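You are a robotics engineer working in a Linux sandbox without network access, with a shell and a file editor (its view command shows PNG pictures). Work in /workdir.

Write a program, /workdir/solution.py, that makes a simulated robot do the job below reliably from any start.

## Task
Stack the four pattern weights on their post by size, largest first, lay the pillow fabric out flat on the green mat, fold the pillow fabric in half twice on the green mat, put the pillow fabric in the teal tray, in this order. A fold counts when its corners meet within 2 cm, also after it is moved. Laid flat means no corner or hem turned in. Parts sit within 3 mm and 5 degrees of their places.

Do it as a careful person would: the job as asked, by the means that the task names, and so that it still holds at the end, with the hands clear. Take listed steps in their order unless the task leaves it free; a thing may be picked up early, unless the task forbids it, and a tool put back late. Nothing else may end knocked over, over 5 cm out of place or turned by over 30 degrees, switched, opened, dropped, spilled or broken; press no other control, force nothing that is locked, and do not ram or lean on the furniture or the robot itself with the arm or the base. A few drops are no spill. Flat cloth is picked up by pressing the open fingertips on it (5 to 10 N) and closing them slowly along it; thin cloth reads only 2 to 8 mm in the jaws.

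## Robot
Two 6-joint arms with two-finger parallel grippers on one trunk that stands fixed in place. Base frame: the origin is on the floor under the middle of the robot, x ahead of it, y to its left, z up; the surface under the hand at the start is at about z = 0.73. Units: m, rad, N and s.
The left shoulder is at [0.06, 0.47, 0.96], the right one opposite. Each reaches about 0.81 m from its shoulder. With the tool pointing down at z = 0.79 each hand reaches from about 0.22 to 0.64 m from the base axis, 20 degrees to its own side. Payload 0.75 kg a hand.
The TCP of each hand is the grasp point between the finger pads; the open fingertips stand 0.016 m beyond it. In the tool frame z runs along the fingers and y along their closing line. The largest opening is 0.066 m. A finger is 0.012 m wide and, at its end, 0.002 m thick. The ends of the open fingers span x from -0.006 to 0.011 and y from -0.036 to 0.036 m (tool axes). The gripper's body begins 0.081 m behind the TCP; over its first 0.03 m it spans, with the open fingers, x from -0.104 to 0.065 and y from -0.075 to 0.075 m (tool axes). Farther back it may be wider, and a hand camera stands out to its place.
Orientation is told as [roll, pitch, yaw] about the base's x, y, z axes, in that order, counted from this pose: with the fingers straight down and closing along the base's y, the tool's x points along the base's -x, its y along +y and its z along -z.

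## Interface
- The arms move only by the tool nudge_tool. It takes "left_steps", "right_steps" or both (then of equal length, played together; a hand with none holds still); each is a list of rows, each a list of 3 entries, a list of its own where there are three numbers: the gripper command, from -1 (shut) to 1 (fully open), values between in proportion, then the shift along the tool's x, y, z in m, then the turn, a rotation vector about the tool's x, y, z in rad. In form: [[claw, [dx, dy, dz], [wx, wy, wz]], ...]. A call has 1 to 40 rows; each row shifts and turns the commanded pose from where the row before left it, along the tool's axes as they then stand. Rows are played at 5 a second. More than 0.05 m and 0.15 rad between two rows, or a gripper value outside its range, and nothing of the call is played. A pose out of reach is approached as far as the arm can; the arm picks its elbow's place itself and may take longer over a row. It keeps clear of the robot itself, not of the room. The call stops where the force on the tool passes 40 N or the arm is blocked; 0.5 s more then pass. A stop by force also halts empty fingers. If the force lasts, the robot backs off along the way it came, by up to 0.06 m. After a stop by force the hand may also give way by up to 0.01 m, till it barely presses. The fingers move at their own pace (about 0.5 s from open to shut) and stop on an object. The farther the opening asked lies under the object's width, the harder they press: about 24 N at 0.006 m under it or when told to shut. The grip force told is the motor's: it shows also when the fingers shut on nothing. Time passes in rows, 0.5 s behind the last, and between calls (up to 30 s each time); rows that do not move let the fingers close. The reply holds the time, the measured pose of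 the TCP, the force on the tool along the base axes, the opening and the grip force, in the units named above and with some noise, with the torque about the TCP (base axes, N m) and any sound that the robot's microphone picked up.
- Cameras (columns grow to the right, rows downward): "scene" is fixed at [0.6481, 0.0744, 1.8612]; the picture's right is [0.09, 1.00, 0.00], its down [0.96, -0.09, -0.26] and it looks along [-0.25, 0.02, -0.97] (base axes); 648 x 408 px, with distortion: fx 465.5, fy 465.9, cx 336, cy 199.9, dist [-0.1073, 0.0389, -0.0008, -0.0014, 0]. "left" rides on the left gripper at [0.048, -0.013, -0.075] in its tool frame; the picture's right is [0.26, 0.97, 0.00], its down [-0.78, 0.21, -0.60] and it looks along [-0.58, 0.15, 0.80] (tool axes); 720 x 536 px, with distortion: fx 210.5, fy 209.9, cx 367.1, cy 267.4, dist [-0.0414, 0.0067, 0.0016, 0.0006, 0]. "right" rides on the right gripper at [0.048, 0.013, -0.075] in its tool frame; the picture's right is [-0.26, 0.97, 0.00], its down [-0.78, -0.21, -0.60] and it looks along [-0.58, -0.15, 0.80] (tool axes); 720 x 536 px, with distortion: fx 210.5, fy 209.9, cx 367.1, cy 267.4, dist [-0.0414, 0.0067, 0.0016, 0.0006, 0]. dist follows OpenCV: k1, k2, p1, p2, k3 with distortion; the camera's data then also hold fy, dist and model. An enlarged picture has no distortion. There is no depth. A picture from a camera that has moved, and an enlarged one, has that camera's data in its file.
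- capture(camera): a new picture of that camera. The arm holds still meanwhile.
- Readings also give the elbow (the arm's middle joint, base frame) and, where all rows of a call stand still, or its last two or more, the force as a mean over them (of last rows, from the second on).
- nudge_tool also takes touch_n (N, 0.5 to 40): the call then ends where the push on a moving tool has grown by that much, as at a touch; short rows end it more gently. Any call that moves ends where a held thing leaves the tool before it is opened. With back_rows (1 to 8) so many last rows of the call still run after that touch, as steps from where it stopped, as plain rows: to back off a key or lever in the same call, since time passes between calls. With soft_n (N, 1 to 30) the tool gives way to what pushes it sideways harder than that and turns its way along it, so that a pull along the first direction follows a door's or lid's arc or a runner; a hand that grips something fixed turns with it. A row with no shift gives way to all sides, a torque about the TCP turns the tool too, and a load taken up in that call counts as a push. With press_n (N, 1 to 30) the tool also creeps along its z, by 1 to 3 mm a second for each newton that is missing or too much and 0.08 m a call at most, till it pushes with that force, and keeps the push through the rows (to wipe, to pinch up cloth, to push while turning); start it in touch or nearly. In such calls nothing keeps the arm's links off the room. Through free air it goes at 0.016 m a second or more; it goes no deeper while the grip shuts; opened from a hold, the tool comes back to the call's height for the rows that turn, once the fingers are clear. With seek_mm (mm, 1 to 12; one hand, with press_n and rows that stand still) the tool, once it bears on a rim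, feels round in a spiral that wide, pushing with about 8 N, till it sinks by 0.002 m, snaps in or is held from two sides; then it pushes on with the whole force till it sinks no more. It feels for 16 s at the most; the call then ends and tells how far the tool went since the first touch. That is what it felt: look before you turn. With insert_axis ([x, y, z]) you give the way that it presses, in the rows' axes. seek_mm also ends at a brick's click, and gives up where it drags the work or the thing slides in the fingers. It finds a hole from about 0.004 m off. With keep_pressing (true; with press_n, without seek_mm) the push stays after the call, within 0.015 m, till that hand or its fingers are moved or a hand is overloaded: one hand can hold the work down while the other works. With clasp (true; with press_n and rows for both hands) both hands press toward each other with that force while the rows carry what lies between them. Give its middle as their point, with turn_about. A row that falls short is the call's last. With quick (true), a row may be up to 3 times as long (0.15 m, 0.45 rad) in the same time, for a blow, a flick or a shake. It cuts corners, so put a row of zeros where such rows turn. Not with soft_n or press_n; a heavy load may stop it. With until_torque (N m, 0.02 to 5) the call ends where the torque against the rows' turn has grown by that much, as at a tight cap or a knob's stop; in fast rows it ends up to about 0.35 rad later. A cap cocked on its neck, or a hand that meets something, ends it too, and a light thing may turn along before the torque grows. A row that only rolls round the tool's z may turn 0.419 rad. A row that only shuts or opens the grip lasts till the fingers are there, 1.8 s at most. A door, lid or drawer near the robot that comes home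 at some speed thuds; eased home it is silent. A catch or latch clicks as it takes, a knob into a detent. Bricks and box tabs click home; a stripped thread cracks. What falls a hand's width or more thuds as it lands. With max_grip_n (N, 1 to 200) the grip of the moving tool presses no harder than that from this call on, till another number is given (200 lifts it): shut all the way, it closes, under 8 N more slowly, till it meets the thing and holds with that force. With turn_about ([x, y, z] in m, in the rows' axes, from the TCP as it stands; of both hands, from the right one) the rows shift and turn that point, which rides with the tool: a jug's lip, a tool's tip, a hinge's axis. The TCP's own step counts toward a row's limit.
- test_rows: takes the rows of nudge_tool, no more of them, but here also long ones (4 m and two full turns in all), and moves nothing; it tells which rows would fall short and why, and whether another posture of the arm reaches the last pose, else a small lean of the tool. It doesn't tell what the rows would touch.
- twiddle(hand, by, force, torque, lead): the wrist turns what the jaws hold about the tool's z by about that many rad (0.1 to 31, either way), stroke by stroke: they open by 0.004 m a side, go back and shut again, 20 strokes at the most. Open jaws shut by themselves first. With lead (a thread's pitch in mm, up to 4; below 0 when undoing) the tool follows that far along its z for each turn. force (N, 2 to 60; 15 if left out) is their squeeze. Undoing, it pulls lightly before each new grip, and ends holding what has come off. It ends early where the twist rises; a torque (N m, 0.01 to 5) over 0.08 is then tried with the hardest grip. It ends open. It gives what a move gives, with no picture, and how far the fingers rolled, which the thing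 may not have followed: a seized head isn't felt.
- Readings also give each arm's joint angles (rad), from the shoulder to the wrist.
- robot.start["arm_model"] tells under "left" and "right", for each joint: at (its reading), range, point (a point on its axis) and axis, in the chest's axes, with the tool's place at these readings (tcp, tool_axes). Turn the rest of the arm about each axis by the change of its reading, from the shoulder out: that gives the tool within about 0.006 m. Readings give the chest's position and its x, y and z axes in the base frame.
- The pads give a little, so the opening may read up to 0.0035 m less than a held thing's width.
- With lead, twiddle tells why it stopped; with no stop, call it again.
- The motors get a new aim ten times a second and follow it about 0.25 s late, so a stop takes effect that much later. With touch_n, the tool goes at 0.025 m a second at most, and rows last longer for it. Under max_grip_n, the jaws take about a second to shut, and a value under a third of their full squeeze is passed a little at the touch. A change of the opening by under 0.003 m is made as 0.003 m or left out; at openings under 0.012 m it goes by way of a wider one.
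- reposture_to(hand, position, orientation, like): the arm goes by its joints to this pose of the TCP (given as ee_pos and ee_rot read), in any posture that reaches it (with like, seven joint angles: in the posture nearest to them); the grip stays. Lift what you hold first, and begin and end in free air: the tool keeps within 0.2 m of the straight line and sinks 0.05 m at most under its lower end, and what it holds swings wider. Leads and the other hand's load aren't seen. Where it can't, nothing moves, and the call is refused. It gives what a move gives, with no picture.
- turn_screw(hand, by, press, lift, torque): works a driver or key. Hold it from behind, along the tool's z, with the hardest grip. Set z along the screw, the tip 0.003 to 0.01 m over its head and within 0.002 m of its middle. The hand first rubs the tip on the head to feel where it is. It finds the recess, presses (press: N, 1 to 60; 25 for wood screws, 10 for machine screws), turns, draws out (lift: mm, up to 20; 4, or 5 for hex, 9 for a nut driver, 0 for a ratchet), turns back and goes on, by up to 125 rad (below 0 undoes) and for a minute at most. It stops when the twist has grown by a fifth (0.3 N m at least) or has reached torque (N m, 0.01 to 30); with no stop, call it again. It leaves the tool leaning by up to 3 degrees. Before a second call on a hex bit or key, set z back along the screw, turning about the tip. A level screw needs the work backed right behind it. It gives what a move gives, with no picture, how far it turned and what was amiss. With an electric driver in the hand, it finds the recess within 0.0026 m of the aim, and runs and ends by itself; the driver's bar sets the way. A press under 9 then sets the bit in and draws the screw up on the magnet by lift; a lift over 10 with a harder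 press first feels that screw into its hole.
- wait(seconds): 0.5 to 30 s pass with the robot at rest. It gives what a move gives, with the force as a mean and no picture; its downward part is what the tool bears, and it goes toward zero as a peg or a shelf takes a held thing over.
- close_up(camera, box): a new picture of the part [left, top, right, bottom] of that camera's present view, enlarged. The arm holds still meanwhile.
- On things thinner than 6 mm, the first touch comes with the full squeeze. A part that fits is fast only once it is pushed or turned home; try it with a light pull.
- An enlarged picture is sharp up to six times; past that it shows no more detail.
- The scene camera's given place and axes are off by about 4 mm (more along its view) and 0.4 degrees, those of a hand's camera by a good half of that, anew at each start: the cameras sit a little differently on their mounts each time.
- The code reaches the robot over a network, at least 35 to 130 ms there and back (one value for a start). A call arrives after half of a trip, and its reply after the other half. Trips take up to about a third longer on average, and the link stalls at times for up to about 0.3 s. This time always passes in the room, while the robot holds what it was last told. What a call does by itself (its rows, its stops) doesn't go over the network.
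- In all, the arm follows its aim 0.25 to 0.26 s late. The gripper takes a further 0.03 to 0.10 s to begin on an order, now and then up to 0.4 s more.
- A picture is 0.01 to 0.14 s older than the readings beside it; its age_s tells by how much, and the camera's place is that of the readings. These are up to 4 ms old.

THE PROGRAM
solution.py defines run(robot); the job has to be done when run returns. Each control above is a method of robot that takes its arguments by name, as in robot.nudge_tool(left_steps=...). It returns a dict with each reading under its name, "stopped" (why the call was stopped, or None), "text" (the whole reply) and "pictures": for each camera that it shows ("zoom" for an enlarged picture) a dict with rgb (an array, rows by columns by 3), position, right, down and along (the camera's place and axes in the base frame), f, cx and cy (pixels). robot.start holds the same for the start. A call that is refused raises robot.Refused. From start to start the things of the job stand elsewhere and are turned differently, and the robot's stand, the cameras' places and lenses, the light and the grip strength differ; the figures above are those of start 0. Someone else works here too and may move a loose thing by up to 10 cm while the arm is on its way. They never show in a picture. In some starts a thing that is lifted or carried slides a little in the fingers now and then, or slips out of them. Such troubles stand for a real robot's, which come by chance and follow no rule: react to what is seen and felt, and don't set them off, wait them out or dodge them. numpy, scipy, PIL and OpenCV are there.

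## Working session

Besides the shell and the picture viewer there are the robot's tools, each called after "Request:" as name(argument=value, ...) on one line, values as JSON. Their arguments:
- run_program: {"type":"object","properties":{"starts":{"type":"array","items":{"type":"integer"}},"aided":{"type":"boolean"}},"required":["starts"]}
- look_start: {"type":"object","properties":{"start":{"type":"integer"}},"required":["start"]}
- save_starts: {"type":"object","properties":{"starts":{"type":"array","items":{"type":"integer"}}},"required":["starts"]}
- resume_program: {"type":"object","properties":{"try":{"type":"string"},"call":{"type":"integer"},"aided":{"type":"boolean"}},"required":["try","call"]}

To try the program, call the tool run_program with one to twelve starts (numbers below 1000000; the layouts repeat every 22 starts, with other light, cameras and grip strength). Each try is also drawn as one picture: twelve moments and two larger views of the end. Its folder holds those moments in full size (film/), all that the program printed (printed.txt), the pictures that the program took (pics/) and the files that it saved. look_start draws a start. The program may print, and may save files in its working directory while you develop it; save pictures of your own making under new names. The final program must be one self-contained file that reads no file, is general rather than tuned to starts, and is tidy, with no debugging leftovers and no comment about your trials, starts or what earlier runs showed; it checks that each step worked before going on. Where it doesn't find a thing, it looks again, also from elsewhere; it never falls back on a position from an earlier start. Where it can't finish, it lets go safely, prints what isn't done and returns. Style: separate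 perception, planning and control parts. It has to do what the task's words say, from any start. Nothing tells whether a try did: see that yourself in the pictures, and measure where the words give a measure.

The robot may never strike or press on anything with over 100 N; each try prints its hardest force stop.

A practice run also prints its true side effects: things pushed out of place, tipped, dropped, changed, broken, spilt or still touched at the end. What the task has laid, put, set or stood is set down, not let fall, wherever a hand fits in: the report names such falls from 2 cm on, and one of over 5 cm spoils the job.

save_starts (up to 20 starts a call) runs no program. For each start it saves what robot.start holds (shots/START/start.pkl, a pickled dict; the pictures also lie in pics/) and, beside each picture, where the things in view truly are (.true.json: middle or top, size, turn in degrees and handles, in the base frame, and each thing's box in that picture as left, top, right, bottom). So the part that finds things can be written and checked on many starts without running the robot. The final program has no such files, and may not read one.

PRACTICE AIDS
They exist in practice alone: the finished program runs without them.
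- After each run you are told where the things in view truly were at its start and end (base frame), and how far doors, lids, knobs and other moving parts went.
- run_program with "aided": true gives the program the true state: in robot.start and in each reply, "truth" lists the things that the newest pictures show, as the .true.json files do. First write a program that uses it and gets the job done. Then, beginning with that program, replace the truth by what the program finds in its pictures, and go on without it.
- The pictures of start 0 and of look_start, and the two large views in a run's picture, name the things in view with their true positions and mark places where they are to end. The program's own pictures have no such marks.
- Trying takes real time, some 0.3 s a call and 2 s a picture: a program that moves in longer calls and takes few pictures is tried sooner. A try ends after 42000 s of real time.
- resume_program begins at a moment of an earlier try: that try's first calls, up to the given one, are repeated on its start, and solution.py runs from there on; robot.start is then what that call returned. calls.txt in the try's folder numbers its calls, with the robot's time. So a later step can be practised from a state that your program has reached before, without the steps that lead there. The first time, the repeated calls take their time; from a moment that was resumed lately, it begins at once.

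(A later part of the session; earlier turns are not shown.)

```bash
cd /workdir; cat src/35_reach.py src/40_fabric_plan.py
```

```text
def hand_shape(opening):
    """Points on the outside of a hand, from the point between its fingertips, in tool axes."""
    halves = [(0.005 + 0.38 * back, opening / 2 + 0.002 + 0.42 * back, back) for back in np.linspace(0, 0.063, 8)]
    halves += [(0.022, 0.076, 0.09), (0.022, 0.05, 0.09), (0.0, 0.076, 0.09), (0.035, 0.035, 0.19)]
    points = [(a * x, b * y, -back) for x, y, back in halves for a, b in product((-1, 1), repeat=2)]
    camera_and_mount = [(0.04, 0.089), (0.06, 0.089), (-0.075, 0.122), (-0.105, 0.11), (-0.118, 0.135)]
    return np.array(points + [(x, y, -back) for x, back in camera_and_mount for y in (-0.024, 0, 0.024)])


def clearance(obstacles, points, inside=None):
    """How far points lie from the nearest obstacle; the one given as `inside` is hollow."""
    least = np.full(points.shape[:-1], 1.0)
    for obstacle in obstacles:
        aside = obstacle.outline.depth(points) * (1 if obstacle is inside else -1)
        least = np.minimum(least, np.maximum(aside, points[..., 2] - TABLE_Z - obstacle.height))
    return least


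def hand_pose(arm, point, facing=None, obstacles=(), opening=0.0, twist=0.0, level=False, inside=None, lean=(0, 0)):
    """The pose that gets the fingertips to a point clear of obstacles, as upright and as nearly
    facing a given way as can be; also what that costs, which is over 10 if it cannot be done.

    twist: how far the hand may be turned from that way.  level: both fingertips at one height.
    lean: the way that the fingers had best point, as long as their angle from upright."""
    outward = arm.outward(point)
    wanted = bearing(outward if facing is None else facing)
    leans = np.arange(-0.6, 1.5, 0.06)
    turns, ahead, aside = (part.ravel() for part in np.meshgrid(
        np.linspace(-twist, twist, 1 + 2 * int(twist / 0.1)), leans, [0.0] if level else np.linspace(-0.48, 0.48, 9)))
    toward = heading(wanted + turns) if level else outward[None]
    toward = toward * np.where(toward @ outward < 0, -1, 1)[:, None]
    tilts = ahead[:, None] * toward[:, ::-1] * [1, -1] + aside[:, None] * toward
    axes = (Rotation.from_rotvec(np.c_[tilts, np.zeros(len(tilts))])
            * Rotation.from_rotvec((wanted + turns)[:, None] * UP)).as_matrix() @ TOOL_DOWN
    shape = hand_shape(opening)
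    body = point + shape @ axes.transpose(0, 2, 1)
    over_table = (body[..., 2] - TABLE_Z)[:, shape[:, 2] < -0.05].min(1)
    gap = np.minimum(clearance(obstacles, body, inside).min(1), over_table)
    short = arm.overreach(point, axes)
    cost = (turns ** 2 + length(tilts + leftward(lean)) ** 2 + 6000 * np.maximum(0.018 - gap, 0) ** 2
            + 10 * (gap < 0) + (short > 0) * (20 + 1000 * short))
    best = np.argmin(cost)
    return Pose(np.asarray(point, float), axes[best]), cost[best]


def reaching(arm, point, facing=None):
    """An easy pose in free air."""
    return hand_pose(arm, point, facing)[0]


def side_pose(arm, point, back=0.0, aside=0.0, lean=1.4):
    """A nearly level hand in line with its arm, some way back from a point and swung aside about the shoulder."""
    outward = heading(bearing(arm.outward(point)) + aside)
    place = arm.shoulder[:2] + (length(point[:2] - arm.shoulder[:2]) - back) * outward
    return Pose(np.r_[place, point[2]], hand_axes(outward, lean))


def facing_of(pose):
    """The way that a hand would face if it were stood upright."""
    return unit(leftward(-pose.axes[:2, 1]) - pose.axes[:2, 0])


def shifted(pose, shift):
    return Pose(pose.point + np.r_[shift, 0], pose.axes)


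def raised(pose, height):
    return Pose(pose.point + height * UP, pose.axes)


# How far inside the rim the fingertips are set down, how wide they open, and the angle from a tip's
# middle line to the pleat that they raise.
Bite = namedtuple("Bite", "margin opening slant")
HEAP_BITE = Bite(0.008, 0.05, 0.0)
# Where a hand has a corner, along and across the corner's middle line, and how it is turned from that line.
Grip = namedtuple("Grip", "offset skew")
HANGING_GRIP = Grip(np.array([0.022, 0.0]), 0.0)
# How much fabric the jaws gather, how hard they press on it, and between which openings they then hold
# a clean pleat: a thinner one lacks a layer, and a thicker one is bunched.
Pleat = namedtuple("Pleat", "width push thickness")
SINGLE_PLEAT = Pleat(PLEAT_WIDTH, 7.0, (0.0, 0.004))
DOUBLE_PLEAT = Pleat(FULL_OPENING, 14.0, (0.0029, 0.0045))
PACKET_PLEAT = Pleat(FULL_OPENING, 14.0, (0.0029, 0.02))
# How a fold's crease is taken, and the size that it leaves.
Fold = namedtuple("Fold", "pleat size")
FIRST_FOLD = Fold(SINGLE_PLEAT, FABRIC_SIZE[::-1] * [0.5, 1])
SECOND_FOLD = Fold(DOUBLE_PLEAT, FABRIC_SIZE / 2)
# How far from a crease's end a hand pinches, how far it leans away from the other hand,
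# and how far it keeps to that side of the crease which lies ahead, with the left hand to the left.
Hold = namedtuple("Hold", "inset lean bias")


def hem_bite(hand, way):
    """The bite that gathers the end of a hem which both hands will hold, and will lay down going ahead (1) or back (-1)."""
    return Bite(0.01, PLEAT_WIDTH, -way * SIDE[hand] * np.pi / 4)


def plan_pinch(arm, table, place, facing, opening, twist, lean=(0, 0)):
    """The pose that sets both fingertips on the fabric about a place, and what it costs."""
    pose, cost = hand_pose(arm, above(place, table.floor_at(place)), facing, table.obstacles, opening, twist,
                           level=True, inside=table.vessels.get(table.vessel_at(place)), lean=lean)
    return raised(pose, 0.001 + 0.004 * abs(pose.axes[2, 0])), cost


def plan_bite(arm, table, tip, bite, swing=0.0):
    """The pose in which to pinch a tip that will then be turned by some angle, and what it costs."""
    edges = heading(bearing(tip.inward) + np.array([-np.pi / 4, np.pi / 4]))
    outward = bearing(arm.outward(tip.place))
    facing = heading(outward + min((wrapped(bearing(tip.inward) + bite.slant + half - outward) for half in (0, np.pi)),
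                                   key=lambda twist: max(1.3 * abs(twist), abs(twist + swing))))
    for freedom in (1.5, 0.2):
        place = tip.place + (bite.margin + bite.opening / 2 * np.abs(edges @ leftward(facing))) @ edges
        pose, cost = plan_pinch(arm, table, place, facing, bite.opening, freedom)
        facing = facing_of(pose)
    return pose, cost


def grip_on(corner, pose):
    return Grip(np.array([corner.inward, leftward(corner.inward)]) @ (pose.point[:2] - corner.place),
                bearing(facing_of(pose)) - bearing(corner.inward))


def plan_release(arm, table, grip, corner):
    """The pose in which a hand has a held corner in a given place."""
    place = corner.place + grip.offset @ [corner.inward, leftward(corner.inward)]
    return plan_pinch(arm, table, place, heading(bearing(corner.inward) + grip.skew), PLEAT_WIDTH, 0.8)[0]


def plan_scoop(arm, table, seen):
    """The pose with one fingertip on the mat before the packet's closed end, and the other on its four layers."""
    ahead, way = seen.box.axes.T
    return plan_pinch(arm, table, seen.rim_toward(way) + (0.005 - FULL_OPENING / 2) * way, ahead, FULL_OPENING, 0.0)[0]


def plan_tray_entry(tray):
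    """The poses through which the hand draws the packet over the tray's nearer end wall and onto its floor.

    The fingers end up leaning, so that they clear the far wall and the held end falls outward."""
    ahead = tray.axes[:, 0]
    return [Pose(above(tray.place((0.0, past - tray.size[1] / 2)), height), turn(lean * np.r_[ahead, 0]) @ hand_axes(ahead))
            for past, height, lean in ((-0.05, 0.075, 0.0), (0.03, 0.07, 0.0), (0.1, 0.035, 0.2), (0.2, 0.025, 0.35), (0.2, 0.013, 0.35))]


def plan_heap_grip(arms, table, seen, tried):
    """The hand and the place on its rim by which to lift a heap of fabric, away from places tried in vain.

    In a vessel the fingers have most room at the middle of a side."""
    tips, vessel = seen.corners() + seen.tips(), table.vessels.get(table.vessel_at(seen.middle))
    if vessel:
        floor = vessel.outline.grown(-0.012)
        tips = [Tip(floor.place(side * floor.size / 2 + aside * leftward(side)), -floor.axes @ side, np.pi + 3 * abs(aside))
                for side, aside in product(heading(np.arange(4) * np.pi / 2), (-0.035, -0.012, 0.012, 0.035))]

    def cost(option):
        hand, tip = option
        return (0.03 * plan_bite(arms[hand], table, tip, HEAP_BITE)[1] + 0.5 * abs(tip.angle - np.pi / 2)
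                + 2 * abs(table.mat.local(tip.place)[1]) + 0.8 * tip.place[0]
                + 0.2 * sum(length(tip.place - place) < 0.015 for place in tried))

    return min(product(HANDS, tips), key=cost)


def crowding(table, spot):
    """By how much the flat fabric on a spot would come too near to what stands around."""
    rim = np.linspace(spot.corners, np.roll(spot.corners, 1, axis=0), 16)
    return max(0.015 - clearance(table.obstacles, above(rim)).min(), 0)


def plan_spot(table):
    """Where the flat fabric is to lie: on the mat, near the robot, and clear of what stands around."""
    mat, tall = table.mat, [thing for thing in table.obstacles if thing.height > 0.02]

    def cost(spot):
        elbow_room = clearance(tall, above(spot.corners))
        return (30 * crowding(table, spot) + 30 * max(0.015 - mat.depth(spot.corners).min(), 0)
                + 30 * np.sum(np.maximum(0.09 - elbow_room, 0) ** 2) + abs(spot.middle[0] - 0.46) + 3 * spot.yaw ** 2
                + 0.5 * abs(mat.local(spot.middle)[1]))

    return min((Rectangle(mat.place((x, y)), FABRIC_SIZE, mat.yaw + yaw) for x, y, yaw in product(
        np.arange(-0.04, 0.041, 0.01), np.arange(-0.05, 0.051, 0.005), np.arange(-0.2, 0.21, 0.04))), key=cost)


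def next_corner(arm, table, seen, bite, held, loosed):
    """The corner that shares a long hem with a held one, once the fabric has been trailed away from the robot
    by that corner and by another point; None if it is hidden. It trails on that point's side."""
    tips = [tip for tip in seen.tips() if tip.angle < 2.1 and tip.place[0] < seen.rim[:, 0].min() + 0.08
            and length(tip.place - held[:2]) > length(tip.place - loosed[:2]) - 0.02
            and plan_bite(arm, table, tip, bite)[1] < 10]
    return min(tips, key=lambda tip: abs(length(above(tip.place) - held) - HEM_SPAN - 0.03), default=None)


def plan_stretch(seen, line):
    """The strokes, by hand, that draw the fabric taut between a right and a left corner."""
    right, left = (seen.corners()[index] for index in line)
    pull = unit(left.place - right.place) * np.clip(seen.shortfall(line) / 2 + 0.004, 0.005, 0.04)
    return {hand: (corner.place + 0.035 * corner.inward, SIDE[hand] * pull) for hand, corner in zip(HANDS, (left, right))}


def plan_stroke(arm, table, place, shift):
    """The pose in which shut fingertips begin a stroke, and what it costs."""
    floor, inside = table.floor_at(place), table.vessels.get(table.vessel_at(place))
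    pose, cost = max((hand_pose(arm, above(end, floor), None, table.obstacles, STROKING_JAWS, 1.5, inside=inside)
                      for end in (place, place + shift)), key=lambda option: option[1])
    return Pose(above(place, floor + 0.002), pose.axes), cost


def plan_rub(arms, table, seen, index):
    """How to roll a turned-in corner open: the hand that rubs outward over it, its shift, and where both hands
    begin, as the other one holds the fabric down; None if they cannot get there."""
    hand, corner, outward = HANDS[index < 2], seen.corners()[index].place, seen.box.diagonals[index]
    plans = {OTHER[hand]: plan_stroke(arms[OTHER[hand]], table, corner - 0.28 * outward, np.zeros(2)),
             hand: plan_stroke(arms[hand], table, corner - 0.035 * outward, 0.065 * outward)}
    if max(cost for _, cost in plans.values()) < 10:
        return hand, 0.065 * outward, {side: pose for side, (pose, _) in plans.items()}
    return None


def plan_fold_spot(arms, table, lying):
    """Where to slide the flat fabric, so that a hand reaches the middle of its far hem nearly upright."""
    def cost(spot):
        arm, ahead = arms["left" if spot.middle[1] > 0 else "right"], spot.axes[:, 0]
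        return (plan_pinch(arm, table, spot.place((0.135, 0.0)), ahead, PLEAT_WIDTH, 0.0)[1] + 30 * crowding(table, spot)
                + 2 * max(-table.mat.depth(spot.corners).min(), 0) + 30 * max(0.24 - spot.corners[:, 0].min(), 0)
                + 3 * length(spot.corners - lying.corners).mean())

    return min((Rectangle(np.array([x, side * y]), FABRIC_SIZE, side * yaw) for x, y, yaw, side in product(
        np.arange(0.41, 0.45, 0.01), np.arange(0.04, 0.11, 0.015), (-0.08, 0.0, 0.08), (-1, 1))), key=cost)


def plan_quarter_turn(arms, table, lying):
    """The poses through which shut fingertips near its two ends turn the folded fabric, till its crease is on the left."""
    paths = {hand: [] for hand in HANDS}
    for share, hand in product(np.linspace(0, 1, 10), HANDS):
        stage = Rectangle((1 - share) * lying.middle + share * np.array([0.45, 0.02]), None, (1 - share) * lying.yaw - share * 1.5)
        place = stage.place((0.0, SIDE[hand] * (0.115 + 0.003 * share)))
        pose, _ = hand_pose(arms[hand], above(place, 0.002), heading(stage.yaw + 0.75 - 0.75 * SIDE[hand]), table.obstacles,
                            STROKING_JAWS, lean=0.3 * arms[hand].outward(place))
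        paths[hand].append(raised(pose, 0.005 * length(pose.axes[2, :2])))
    return paths


def plan_crease(arm, table, seen, ends, pleat, hold):
    """The pose that pinches the fabric near the first end of a crease; the ends are listed from its arm's on."""
    inward = unit(ends[1] - ends[0])
    end = next(place for place in ends[0] + np.arange(-0.03, 0.2, 0.001)[:, None] * inward if seen.depth(place) > 0)
    place = end + hold.inset * inward + np.sign(arm.shoulder[1]) * hold.bias * leftward(inward)
    pose, cost = plan_pinch(arm, table, place, inward * np.copysign(1, inward @ arm.outward(end)), pleat.width, 0.0,
                            hold.lean * inward)
    log('cost', cost, pose.point, pose.axes[:, 2])  #dev
    if cost > 10:
        raise Mishap("a crease is out of reach")
    return pose


def plan_first_crease(arms, table, seen, skew):
    """The poses that pinch the middles of the long hems. The near hand makes room for the far one."""
    far = "left" if seen.middle[1] > 0 else "right"
    ends = np.array([corner.place for corner in seen.corners()])[np.array([(1, 2), (0, 3)])].mean(1)
    grips = {far: plan_crease(arms[far], table, seen, ends, SINGLE_PLEAT, Hold(0.03, 0.0, P["b1"] + P["t1"] * skew * SIDE[far]))}
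    lean = min(length(grips[far].axes[:2, 2]) + 0.1, 5 * (ends[1, 0] - 0.2))
    hold = Hold(0.025, lean, P["b1"] - P["t1"] * skew * SIDE[far])
    return {**grips, OTHER[far]: plan_crease(arms[OTHER[far]], table, seen, ends[::-1], SINGLE_PLEAT, hold)}


def plan_second_crease(arms, table, seen, skew):
    """The poses that pinch the middles of the first crease and of the short hems."""
    ends = np.array([corner.place for corner in seen.corners()])[np.array([(2, 3), (0, 1)])].mean(1)
    holds = {"left": Hold(0.011, 0.1, skew * P["bl"]), "right": Hold(P["inset"], P["lean"], skew * P["br"])}
    return {hand: plan_crease(arms[hand], table, seen, ends[::int(SIDE[hand])], DOUBLE_PLEAT, holds[hand]) for hand in HANDS}


def plan_packet_spot(table, way):
    """Where the hands are to lay the second crease down, going ahead (1) or back (-1),
    so that the packet lies on the mat in line with the tray."""
    tray, mat = table.vessels["teal tray"].outline, table.mat
    place = tray.place((0.043 * way, -0.35))
    place[1] = min(place[1], 0.11)
    return tray._replace(middle=mat.place(np.clip(mat.local(place), (-0.15 if way < 0 else 0.02, -0.15), (0.05, 0.11))))


def plan_trail(grips, fold, goal, way):
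    """The poses through which two hands lift the fabric by its crease, turn that across a goal,
    and trail the fabric down going ahead (1) or back (-1): so far that every layer is drawn straight."""
    middle, crease = (grips["left"].point + grips["right"].point) / 2, grips["left"].point - grips["right"].point
    swing, drop, drag = wrapped(goal.yaw - bearing(-leftward(crease[:2]))), fold.size[0] - fold.pleat.width / 2 + 0.012, 0.1
    start = goal.place((-way * (drop + drag + 0.015), 0.0))
    stations = [((1 - share) * middle[:2] + share * start, drop + 0.028, share) for share in np.linspace(0, 1, 7)]
    stations += [(goal.place((-way * short, 0.0)), height, 1.0) for short, height in (
        (drop + drag, drop), (drop + drag - 0.07, drop - 0.02), (drag + 0.02, 0.08), (drag - 0.03, 0.02), (0.0, 0.008))]
    paths = {hand: [] for hand in HANDS}
    for (place, height, share), (hand, grip) in product(stations, grips.items()):
        tilt = share * np.clip(3 * (place[0] - 0.47), 0, 0.7)
        axes = turn(share * swing * UP) @ turn(-tilt * unit(crease))
        paths[hand].append(Pose(above(place, height) + 0.99 * axes @ (grip.point - middle), axes @ grip.axes))
    return {hand: path[:7] for hand, path in paths.items()}, {hand: path[7:] for hand, path in paths.items()}


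def held_across(spot, ahead, span, height):
    """Both hands' points when they hold an edge across a spot, some way ahead of its middle."""
    return {hand: above(spot.place((ahead, SIDE[hand] * span / 2)), height) for hand in HANDS}


def landing(drop, height):
    """For fabric that hangs down by a drop: how far short of its place and how high the held edge
    goes on the way down, so that the rest trails out behind it."""
    return [(drop + 0.05, drop + 0.04), (drop + 0.05, drop + 0.015), (0.78 * drop, 0.78 * drop),
            (0.03, 0.02 + height), (0.0, height)]


def plan_carry(arms, table, facings, stations):
    """Each holding hand's poses through stations, which tell the fingertips' points by hand.

    Two hands that hold the fabric up lean away from each other, so that they keep clear of it."""
    paths = {hand: [] for hand in stations[0]}
    for station in stations:
        middle = np.mean(list(station.values()), axis=0)
        for hand, point in station.items():
            lean = unit((middle - point)[:2]) * max(point[2] - TABLE_Z, 1.2 - 7 * length((middle - point)[:2]))
            outward = bearing(arms[hand].outward(point))
            facing = heading(outward + np.clip(wrapped(bearing(facings[hand]) - outward), -2.4, 2.4))
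            paths[hand].append(hand_pose(arms[hand], point, facing, table.obstacles, 0.03, 0.3, lean=lean,
                                         inside=table.vessels.get(table.vessel_at(point)))[0])
    return paths
```

```bash
cd /workdir; cat src/50_rig.py src/55_hands.py src/80_fold.py
```

```text
# ========================================================================= control

class Rig:
    """The robot, moved by true fingertip poses and seen through calibrated cameras."""

    ROWS_A_SECOND = 5
    ROWS_A_CALL = 40
    # Friction leaves each joint about this far behind its command (rad), and weight this far beyond.
    LAG = np.array([0.003, 0.010, 0.008, 0.002, 0.003, 0.004])
    DROOP = np.array([0.0, 0.010, 0.008, 0.0, 0.0, 0.0])

    def __init__(self, robot):
        self.robot = robot
        self.reading = start = robot.start
        chest = Pose(np.array(start["chest position"]), np.array(start["chest axes"]).T)
        self.arms = {hand: ArmModel(start["arm_model"][hand], chest) for hand in HANDS}
        self.cameras = {name: View(start["pictures"][name]) for name in ("scene", *HANDS)}
        self.scene = self.cameras["scene"]
        self.command = {hand: self.read_pose(hand) for hand in HANDS}
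        self.aim = {hand: self.angles(hand) for hand in HANDS}
        self.lead = {hand: np.zeros(6) for hand in HANDS}
        self.jaws = {hand: FULL_OPENING for hand in HANDS}
        self.adrift = set(HANDS)
        for hand, arm in self.arms.items():
            tool, camera = self.read_pose(hand), self.cameras[hand].pose
            arm.mount = Pose((camera.point - tool.point) @ tool.axes - FINGERTIP, tool.axes.T @ camera.axes)

    # ---- readings

    def read_pose(self, hand):
        axes = Rotation.from_euler("xyz", self.reading[hand + "_ee_rot"]).as_matrix() @ TOOL_DOWN
        return Pose(np.array(self.reading[hand + "_ee_pos"]), axes)

    def angles(self, hand):
        """The joint angles, refined by the pose reading, which has more digits."""
        arm = self.arms[hand]
        told = np.array(self.reading[hand + "_joint angles"])[arm.JOINTS]
        refined, miss = arm.solve(self.read_pose(hand), told, arm.read_pose, ease=0.0)
        return refined if miss < 3e-4 else told

    def tip(self, hand):
        return self.arms[hand].tip_pose(self.angles(hand))

    def goal(self, hand):
        """The fingertip pose last asked for."""
        return self.arms[hand].tip_pose(self.aim[hand])

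    def miss(self, hand):
        return np.clip(self.goal(hand).point - self.tip(hand).point, -0.006, 0.006)

    def opening(self, hand):
        return self.reading[hand + "_opening"]

    def holds(self, hand):
        return self.jaws[hand] < self.opening(hand) - 0.0012

    def push(self, hand):
        """How hard the hand bears down."""
        return self.reading[hand + "_wrist_force"][2]

    # ---- cameras

    def view(self, camera, around):
        """A camera's whole picture, or an enlarged one of the part around some points."""
        if around is None:
            view = View(self.robot.capture(camera=camera)["pictures"][camera])
        else:
            box = self.cameras[camera].box_around(around)
            view = View(self.robot.close_up(camera=camera, box=box)["pictures"]["zoom"])
        view.pose = self.cameras[camera].pose
        return view

    def hand_view(self, hand, around=None):
        self.cameras[hand].pose = self.arms[hand].camera_pose(self.angles(hand))
        return self.view(hand, around)

    def scene_view(self, around=None):
        return self.view("scene", around)

    # ---- motion

    def move(self, paths, speed=0.2, jaws=None, rest=0, **options):
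        """Lead the fingertips of one or both hands through poses, in step; False if stopped on the way."""
        arms = [self.arms[hand] for hand in paths]
        rows = [np.array([self.aim[hand] for hand in paths])]
        for goals in zip(*([path] if isinstance(path, Pose) else path for path in paths.values())):
            rows.extend(plan_leg(arms, rows[-1], goals, speed / self.ROWS_A_SECOND))
        return self.follow(dict(zip(paths, np.swapaxes(rows[1:] + rows[-1:] * rest, 0, 1))), jaws, **options)

    def steer(self, hand, pose, speed=0.06):
        """Move to a pose, aiming past it by as much as the hand has missed its last goal."""
        return self.move({hand: Pose(pose.point + self.miss(hand), pose.axes)}, speed)

    def set_jaws(self, jaws, rows=1, rest=0, **options):
        """Open or shut the jaws, evenly over some rows, with the arms still."""
        return self.play({hand: [self.command[hand]] * (rows + rest) for hand in jaws}, jaws, rows, **options)

    def follow(self, tracks, jaws=None, **options):
        """Play joint tracks, commanding each joint ahead of its aim by what friction holds it back."""
        for hand in sorted(self.adrift.intersection(tracks)):
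            if self.goal(hand).point[2] > TABLE_Z + 0.025:
                self.anchor(hand, self.aim[hand])
        commands = {hand: [] for hand in tracks}
        for hand, track in tracks.items():
            for angles in track:
                self.lead[hand] = np.clip(self.lead[hand] + 3 * (angles - self.aim[hand]), -self.LAG, self.LAG)
                self.aim[hand] = angles
                commands[hand].append(self.arms[hand].read_pose(angles + self.lead[hand] - self.DROOP))
        return self.play(commands, jaws or {}, **options)

    def swing(self, hand, pose):
        """Go to a pose in free air by the joints: rows cannot lead the wrist through its straight posture."""
        if not self.anchor(hand, self.arms[hand].solve(pose, self.aim[hand] * [1, 1, 1, 0, 1, 0])[0]):
            raise Mishap("an arm cannot take its posture")

    def anchor(self, hand, angles):
        """Set an arm's command outright. Rows are relative to it, and it is unknown at first and after a stop."""
        pose = self.arms[hand].read_pose(angles - self.DROOP)
        orientation = Rotation.from_matrix(pose.axes @ TOOL_DOWN).as_euler("xyz")
        try:
            self.reading = self.robot.reposture_to(hand=hand, position=pose.point.tolist(),
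                                                   orientation=orientation.tolist(),
                                                   like=np.insert(angles, 2, 0.0).tolist())
        except self.robot.Refused:
            log('NOTE REFUSED', traceback.format_exc()[-200:].strip().splitlines()[-1])  #dev
            return False
        self.command[hand], self.aim[hand] = pose, angles
        self.adrift.discard(hand)
        return True

    def play(self, commands, jaws, jaw_rows=None, **options):
        """Go through commanded TCP poses; False if stopped by force or by the end of the reach.

        Soft things that settle in the jaws also end a call, so the rest is then played on."""
        total = len(next(iter(commands.values())))
        widths = {hand: np.interp(np.arange(total) + 1, [0, jaw_rows or total],
                                  [self.jaws[hand], jaws.get(hand, self.jaws[hand])]) for hand in commands}
        self.jaws.update(jaws)
        done = 0
        while done < total:
            rows, origins = self.rows_for(commands, widths, done)
            self.reading = self.robot.nudge_tool(**rows, **options)
            if not self.reading["stopped"] and "out of reach" not in self.reading["text"]:
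                done = origins[-1] + 1
                continue
            log('STOP', self.reading["stopped"])  #dev
            self.adrift.update(HANDS)
            settled = re.search(r"row (\d+).*left the tool", self.reading["text"])
            for hand in commands if settled else HANDS:
                self.command[hand] = self.arms[hand].read_pose(self.angles(hand) - self.DROOP)
            if not settled:
                for hand in HANDS:
                    self.aim[hand], self.lead[hand] = self.angles(hand), np.zeros(6)
                return False
            done = origins[min(int(settled[1]), len(origins)) - 1]
        return True

    def rows_for(self, commands, widths, first):
        """The rows of one call, from a given pose on, and the pose that each row leads toward."""
        rows, origins = {hand + "_steps": [] for hand in commands}, []
        for index in range(first, len(next(iter(commands.values())))):
            legs = {hand: (self.command[hand], poses[index]) for hand, poses in commands.items()}
            parts = 1 + int(max(max(length(end.point - begin.point) / 0.0495,
                                    length(turn_vector(begin.axes.T @ end.axes)) / 0.149)
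                                for begin, end in legs.values()))
            if len(origins) + parts > self.ROWS_A_CALL:
                break
            origins += [index] * parts
            for (hand, leg), part in product(legs.items(), range(1, parts + 1)):
                last, pose = self.command[hand], blend(*leg, part / parts)
                rows[hand + "_steps"].append([float(np.clip(2 * widths[hand][index] / FULL_OPENING - 1, -1, 1)),
                                              ((pose.point - last.point) @ last.axes).round(7).tolist(),
                                              turn_vector(last.axes.T @ pose.axes).round(7).tolist()])
                self.command[hand] = pose
        return rows, origins


def travel(rig, poses, opening=None, rest=0):
    """Go over everything on the table to above the given poses."""
    paths = {}
    for hand, pose in poses.items():
        paths[hand] = [end if end.point[2] > TABLE_Z + TRAVEL_HEIGHT else Pose(above(end.point, TRAVEL_HEIGHT), end.axes)
                       for end in (rig.goal(hand), pose)]
    return rig.move(paths, speed=0.23, jaws=None if opening is None else dict.fromkeys(poses, opening), rest=rest)


def carry(rig, table, facings, stations, speed=0.2, rest=0):
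    """Lead the hands that hold the fabric through stations."""
    if not rig.move(plan_carry(rig.arms, table, facings, stations), speed, rest=rest):
        raise Mishap("a hand was stopped on its way")


def press_down(rig, poses, push=PINCH_PUSH):
    """Set the fingertips of one or both hands down with a push; False if they are stopped on the way."""
    if max(rig.goal(hand).point[2] - pose.point[2] for hand, pose in poses.items()) > 0.025:
        rig.move({hand: raised(pose, 0.012) for hand, pose in poses.items()})
    touches = {hand: shifted(pose, rig.miss(hand)[:2]) for hand, pose in poses.items()}
    for again in range(4):
        aims = {hand: [touch, rig.arms[hand].pressing(touch, rig.aim[hand], push)][bool(again):] for hand, touch in touches.items()}
        if not rig.move(aims, speed=0.06):
            return False
        where(rig, *aims)  #dev
        errors = {hand: rig.tip(hand).point[2] - touch.point[2] for hand, touch in touches.items()}
        touches = {hand: raised(touches[hand], error) for hand, error in errors.items() if abs(error) > 0.0015}
        if not touches:
            break
    return True


def sweep(rig, ends, opening):
    """Draw fingertips that bear on the fabric along the table to their ends."""
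    for _ in range(2):
        rig.move({hand: shifted(rig.goal(hand), end - rig.tip(hand).point[:2]) for hand, end in ends.items()},
                 speed=0.04, jaws=dict.fromkeys(ends, opening))
        where(rig)  #dev
    [rig.hand_view(h) for h in ends if KEEP.get('peek')]  #dev


def lift_off(rig, hands):
    rig.move({hand: Pose(rig.tip(hand).point + 0.07 * UP, rig.goal(hand).axes) for hand in hands}, speed=0.15)


def gather(rig, hand, pose):
    """Take hold of the uppermost fold of a heap: a bunch of folds would tangle in the jaws."""
    for height in np.arange(0.031, 0.0, -0.008):
        rig.set_jaws({hand: HEAP_BITE.opening})
        rig.move({hand: raised(pose, height)}, speed=0.12)
        where(rig, hand); rig.hand_view(hand)  #dev
        rig.set_jaws({hand: AIR_GRIP}, rows=4)
        log('PINCHED', hand, rig.opening(hand))  #dev
        if rig.opening(hand) > 0.0015:
            break
    rig.move({hand: raised(pose, height + 0.03)}, speed=0.1)
    rig.hand_view(hand)  #dev


def pinch(rig, hand, pose):
    """Gather a pleat of the uppermost layer between the fingertips; tells where they were set down."""
    press_down(rig, {hand: pose})
    grip = rig.tip(hand)
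    rig.set_jaws({hand: FABRIC_GRIP})
    rig.move({hand: raised(pose, 0.035)}, speed=0.1)
    log('PINCHED', hand, rig.opening(hand)); rig.hand_view(hand)  #dev
    return grip


def let_go(rig, hands, opening):
    """Open the jaws and draw the fingers straight up."""
    rig.set_jaws(dict.fromkeys(hands, opening))
    lift_off(rig, hands)


def unpinch(rig, table, grips, corners):
    """Set the held corners of a hem down in their places.

    The hands come down toward each other, so that the loose ends trail out behind them and are not
    turned under. The opening fingers then draw the pleats out flat."""
    across = unit(corners["left"].place - corners["right"].place)
    ends = {hand: plan_release(rig.arms[hand], table, grips[hand], corners[hand]) for hand in HANDS}
    rig.move({hand: raised(shifted(end, -0.008 * SIDE[hand] * across), 0.02) for hand, end in ends.items()}, speed=0.12)
    pleats = {hand: end for hand, end in ends.items() if grips[hand] is not HANGING_GRIP}
    press_down(rig, {hand: shifted(end, -0.034 * SIDE[hand] * across) for hand, end in pleats.items()})
    for hand, end in pleats.items():
        sweep(rig, {hand: end.point[:2] + 0.003 * SIDE[hand] * across}, PLEAT_WIDTH)
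    lift_off(rig, pleats)
    for hand in set(ends) - set(pleats):
        rig.move({hand: raised(ends[hand], 0.004)}, speed=0.1)
        let_go(rig, [hand], FULL_OPENING)


def unscoop(rig, hands, outward, opening):
    """Let go of a crease by drawing the outer fingers away, so that it falls outward."""
    poses = {hand: rig.goal(hand) for hand in hands}
    rig.move({hand: Pose(point + np.copysign(opening / 2, axes[:2, 1] @ outward) * axes[:, 1], axes)
              for hand, (point, axes) in poses.items()}, 0.04, dict.fromkeys(hands, opening))
    lift_off(rig, hands)


def swivel(rig, paths):
    """Turn folded fabric on the mat under the fingertips."""
    starts = {hand: path[0] for hand, path in paths.items()}
    travel(rig, starts, STROKING_JAWS)
    press_down(rig, starts, 7.0)
    rig.move({hand: [Pose(pose.point + rig.goal(hand).point - path[0].point, pose.axes) for pose in path[1:]]
              for hand, path in paths.items()}, speed=0.06)
    where(rig)  #dev
    lift_off(rig, paths)
    rig.move({hand: shifted(rig.goal(hand), -0.08 * rig.arms[hand].outward(path[-1].point)) for hand, path in paths.items()})


def rub(rig, hand, shift, starts):
    """Hold the fabric down with one hand, and let the other one's fingertips slide lightly over it."""
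    if travel(rig, starts, STROKING_JAWS):
        press_down(rig, {OTHER[hand]: starts[OTHER[hand]]}, 11.0)
        press_down(rig, {hand: starts[hand]}, 1.5)
        rig.move({hand: shifted(rig.goal(hand), shift)}, speed=0.04)
        lift_off(rig, HANDS)


def stroke(rig, table, strokes, push=PINCH_PUSH):
    """Shift the fabric under the fingertips of one or both hands; a stroke tells a place and a shift."""
    plans = {hand: plan_stroke(rig.arms[hand], table, *path) for hand, path in strokes.items()}
    poses = {hand: pose for hand, (pose, _) in plans.items()}
    if max(cost for _, cost in plans.values()) < 10 and travel(rig, poses, STROKING_JAWS):
        press_down(rig, poses, push)
        sweep(rig, {hand: rig.tip(hand).point[:2] + shift for hand, (_, shift) in strokes.items()}, STROKING_JAWS)
        lift_off(rig, strokes)


def slide_within_reach(rig, table, seen):
    """Slide the flat fabric to where the hands reach both ends of its first crease; tells its silhouette."""
    spot = plan_fold_spot(rig.arms, table, seen.box)
    log('fold spot', spot)  #dev
    for _ in range(3):
        gaps()  #dev
        if length(spot.place((0.125, 0.0)) - seen.box.place((0.125, 0.0))) < 0.012:
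            break
        places = {hand: corner.place + 0.045 * corner.inward for hand, corner in seen.hem(-1).items()}
        stroke(rig, table, {hand: (place, spot.place(seen.box.local(place)) - place) for hand, place in places.items()})
        seen = look_afresh(rig, table)
    if seen.area < 0.96 * FABRIC_SIZE.prod():
        raise Mishap("the fabric has rucked up")
    return seen


def centre_on_crease(rig, grips):
    """Look from just above the grips, and tell them as shifted onto the fabric's middle line."""
    rig.move({hand: raised(grip, 0.02) for hand, grip in grips.items()}, rest=1)
    centred = {}
    for hand, grip in grips.items():
        across = unit(grip.axes[:2, 1])
        centred[hand] = shifted(grip, across * (mirror_line(rig.hand_view(hand), grip.point, across) or 0.0))
    return centred


def take_pleats(rig, grips, pleat, aside):
    """Gather all layers in clean pleats; tells the grips. Jaws that have not got one let it out, and try a little aside."""
    grips, trying = dict(grips), grips
    for way in (1, -2, 1.5, -1, 0):
        if not press_down(rig, trying, pleat.push):
            raise Mishap("a hand was stopped on its way")
        rig.set_jaws(dict.fromkeys(trying, FABRIC_GRIP), rows=7)
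        rig.move({hand: raised(grip, 0.012) for hand, grip in trying.items()}, speed=0.05, rest=2)
        for h in trying: log('PINCHED', h, rig.opening(h))  #dev
        grips.update(trying)
        trying = {hand: grip for hand, grip in trying.items() if not pleat.thickness[0] < rig.opening(hand) < pleat.thickness[1]}
        if not trying:
            return grips
        press_down(rig, trying)
        rig.set_jaws(dict.fromkeys(trying, pleat.width), rows=6)
        rig.move({hand: raised(grip, 0.03) for hand, grip in trying.items()}, speed=0.1)
        trying = {hand: shifted(grip, way * aside) for hand, grip in trying.items()}
    raise Mishap("the jaws get no clean hold of all layers")


def fold_in_half(rig, table, fold, grips, goal, way):
    """Lift the fabric by the line where it is to crease, so that its halves hang together, and trail it down on the mat."""
    if not travel(rig, grips, fold.pleat.width):
        raise Mishap("a hand was stopped on its way")
    grips = take_pleats(rig, centre_on_crease(rig, grips), fold.pleat, 0.004 * unit(grips["left"].point - grips["right"].point)[:2])
    for paths in plan_trail(grips, fold, goal, way):
        if not rig.move(paths, speed=0.12, rest=2):
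            raise Mishap("a hand was stopped on its way")
        swing_test(rig, fold); cg()  #dev
    unscoop(rig, HANDS, way * goal.axes[:, 0], 0.03)
    return check_fold(look_afresh(rig, table), fold)


def check_fold(seen, fold):
    cg('FOLD'); log('NOTE size', *(1000 * (seen.box.size - fold.size)).round(), round(seen.area / fold.size.prod(), 3))  #dev
    if np.abs(seen.box.size - fold.size).max() > 0.04:
        raise Mishap("the fabric's corners do not meet")
    return seen


def fold_twice(rig, table, seen, skew):
    """Fold the flat fabric across its length and then across its width; tells the packet's silhouette.

    Askew fabric leaves the lower layer standing out at one end, which meets its mates best if it lands on top."""
    seen = slide_within_reach(rig, table, seen)
    goal = Rectangle(table.mat.place((-0.165, 0.0)) * [1, 0.5], None, 0.0)
    seen = fold_in_half(rig, table, FIRST_FOLD, plan_first_crease(rig.arms, table, seen, skew), goal, -1)
    swivel(rig, plan_quarter_turn(rig.arms, table, seen.box))
    grips = plan_second_crease(rig.arms, table, look_afresh(rig, table), skew)
    cg('SW')  #dev
    return fold_in_half(rig, table, SECOND_FOLD, grips, plan_packet_spot(table, -skew), -skew)


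def put_in_tray(rig, table, seen):
    """Take the packet by its closed end and draw it over the tray's wall, so that its layers stay lying on each other."""
    grips = {"left": plan_scoop(rig.arms["left"], table, seen)}
    travel(rig, grips, PACKET_PLEAT.width)
    take_pleats(rig, grips, PACKET_PLEAT, -0.004 * seen.box.axes[:, 1])
    survey(rig, table)
    tray = table.vessels["teal tray"].outline
    if not rig.move({"left": plan_tray_entry(tray)}, speed=0.08, rest=1):
        raise Mishap("a hand was stopped on its way")
    unscoop(rig, ["left"], tray.axes[:, 1], 0.04)
    seen = check_fold(look_afresh(rig, table), SECOND_FOLD)
    log('NOTE in', round(1000 * table.vessels["teal tray"].outline.depth(seen.rim).min()))  #dev
    if table.vessels["teal tray"].outline.depth(seen.rim).min() < -0.01:
        raise Mishap("the packet hangs over the tray's wall")


def put_fabric_away(rig, table, to_do):
    """Spread the fabric, fold it and put it in the tray; after a mishap it is taken up afresh."""
    tried = []
    for _ in range(FABRIC_ROUNDS):
        try:
            to_do[:] = STEPS[1:]
            seen, skew = spread_out(rig, table, tried)
            log('NOTE FLAT', round(Spy.t), skew, true_slant()); draw(rig)  #dev
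            to_do.pop(0)
            seen = fold_twice(rig, table, seen, skew)
            to_do.pop(0)
            put_in_tray(rig, table, seen)
            if Spy.t < KEEP.get('again', 0): continue  #dev
            return to_do.pop(0)
        except Mishap as mishap:
            log('NOTE MISHAP', mishap)  #dev
            trouble = str(mishap)
            set_down(rig, table)
    raise StepFailed(trouble)


def run(robot):
    rig, to_do = Rig(robot), list(STEPS)
    try:
        table = Table(calibrate(rig))
        park(rig)
        survey(rig, table)
        stack_weights(rig, table)
        put_fabric_away(rig, table, to_do)
    except StepFailed as trouble:
        print(f"Stopped, as {trouble}. Not done: {'; '.join(to_do)}.")
```

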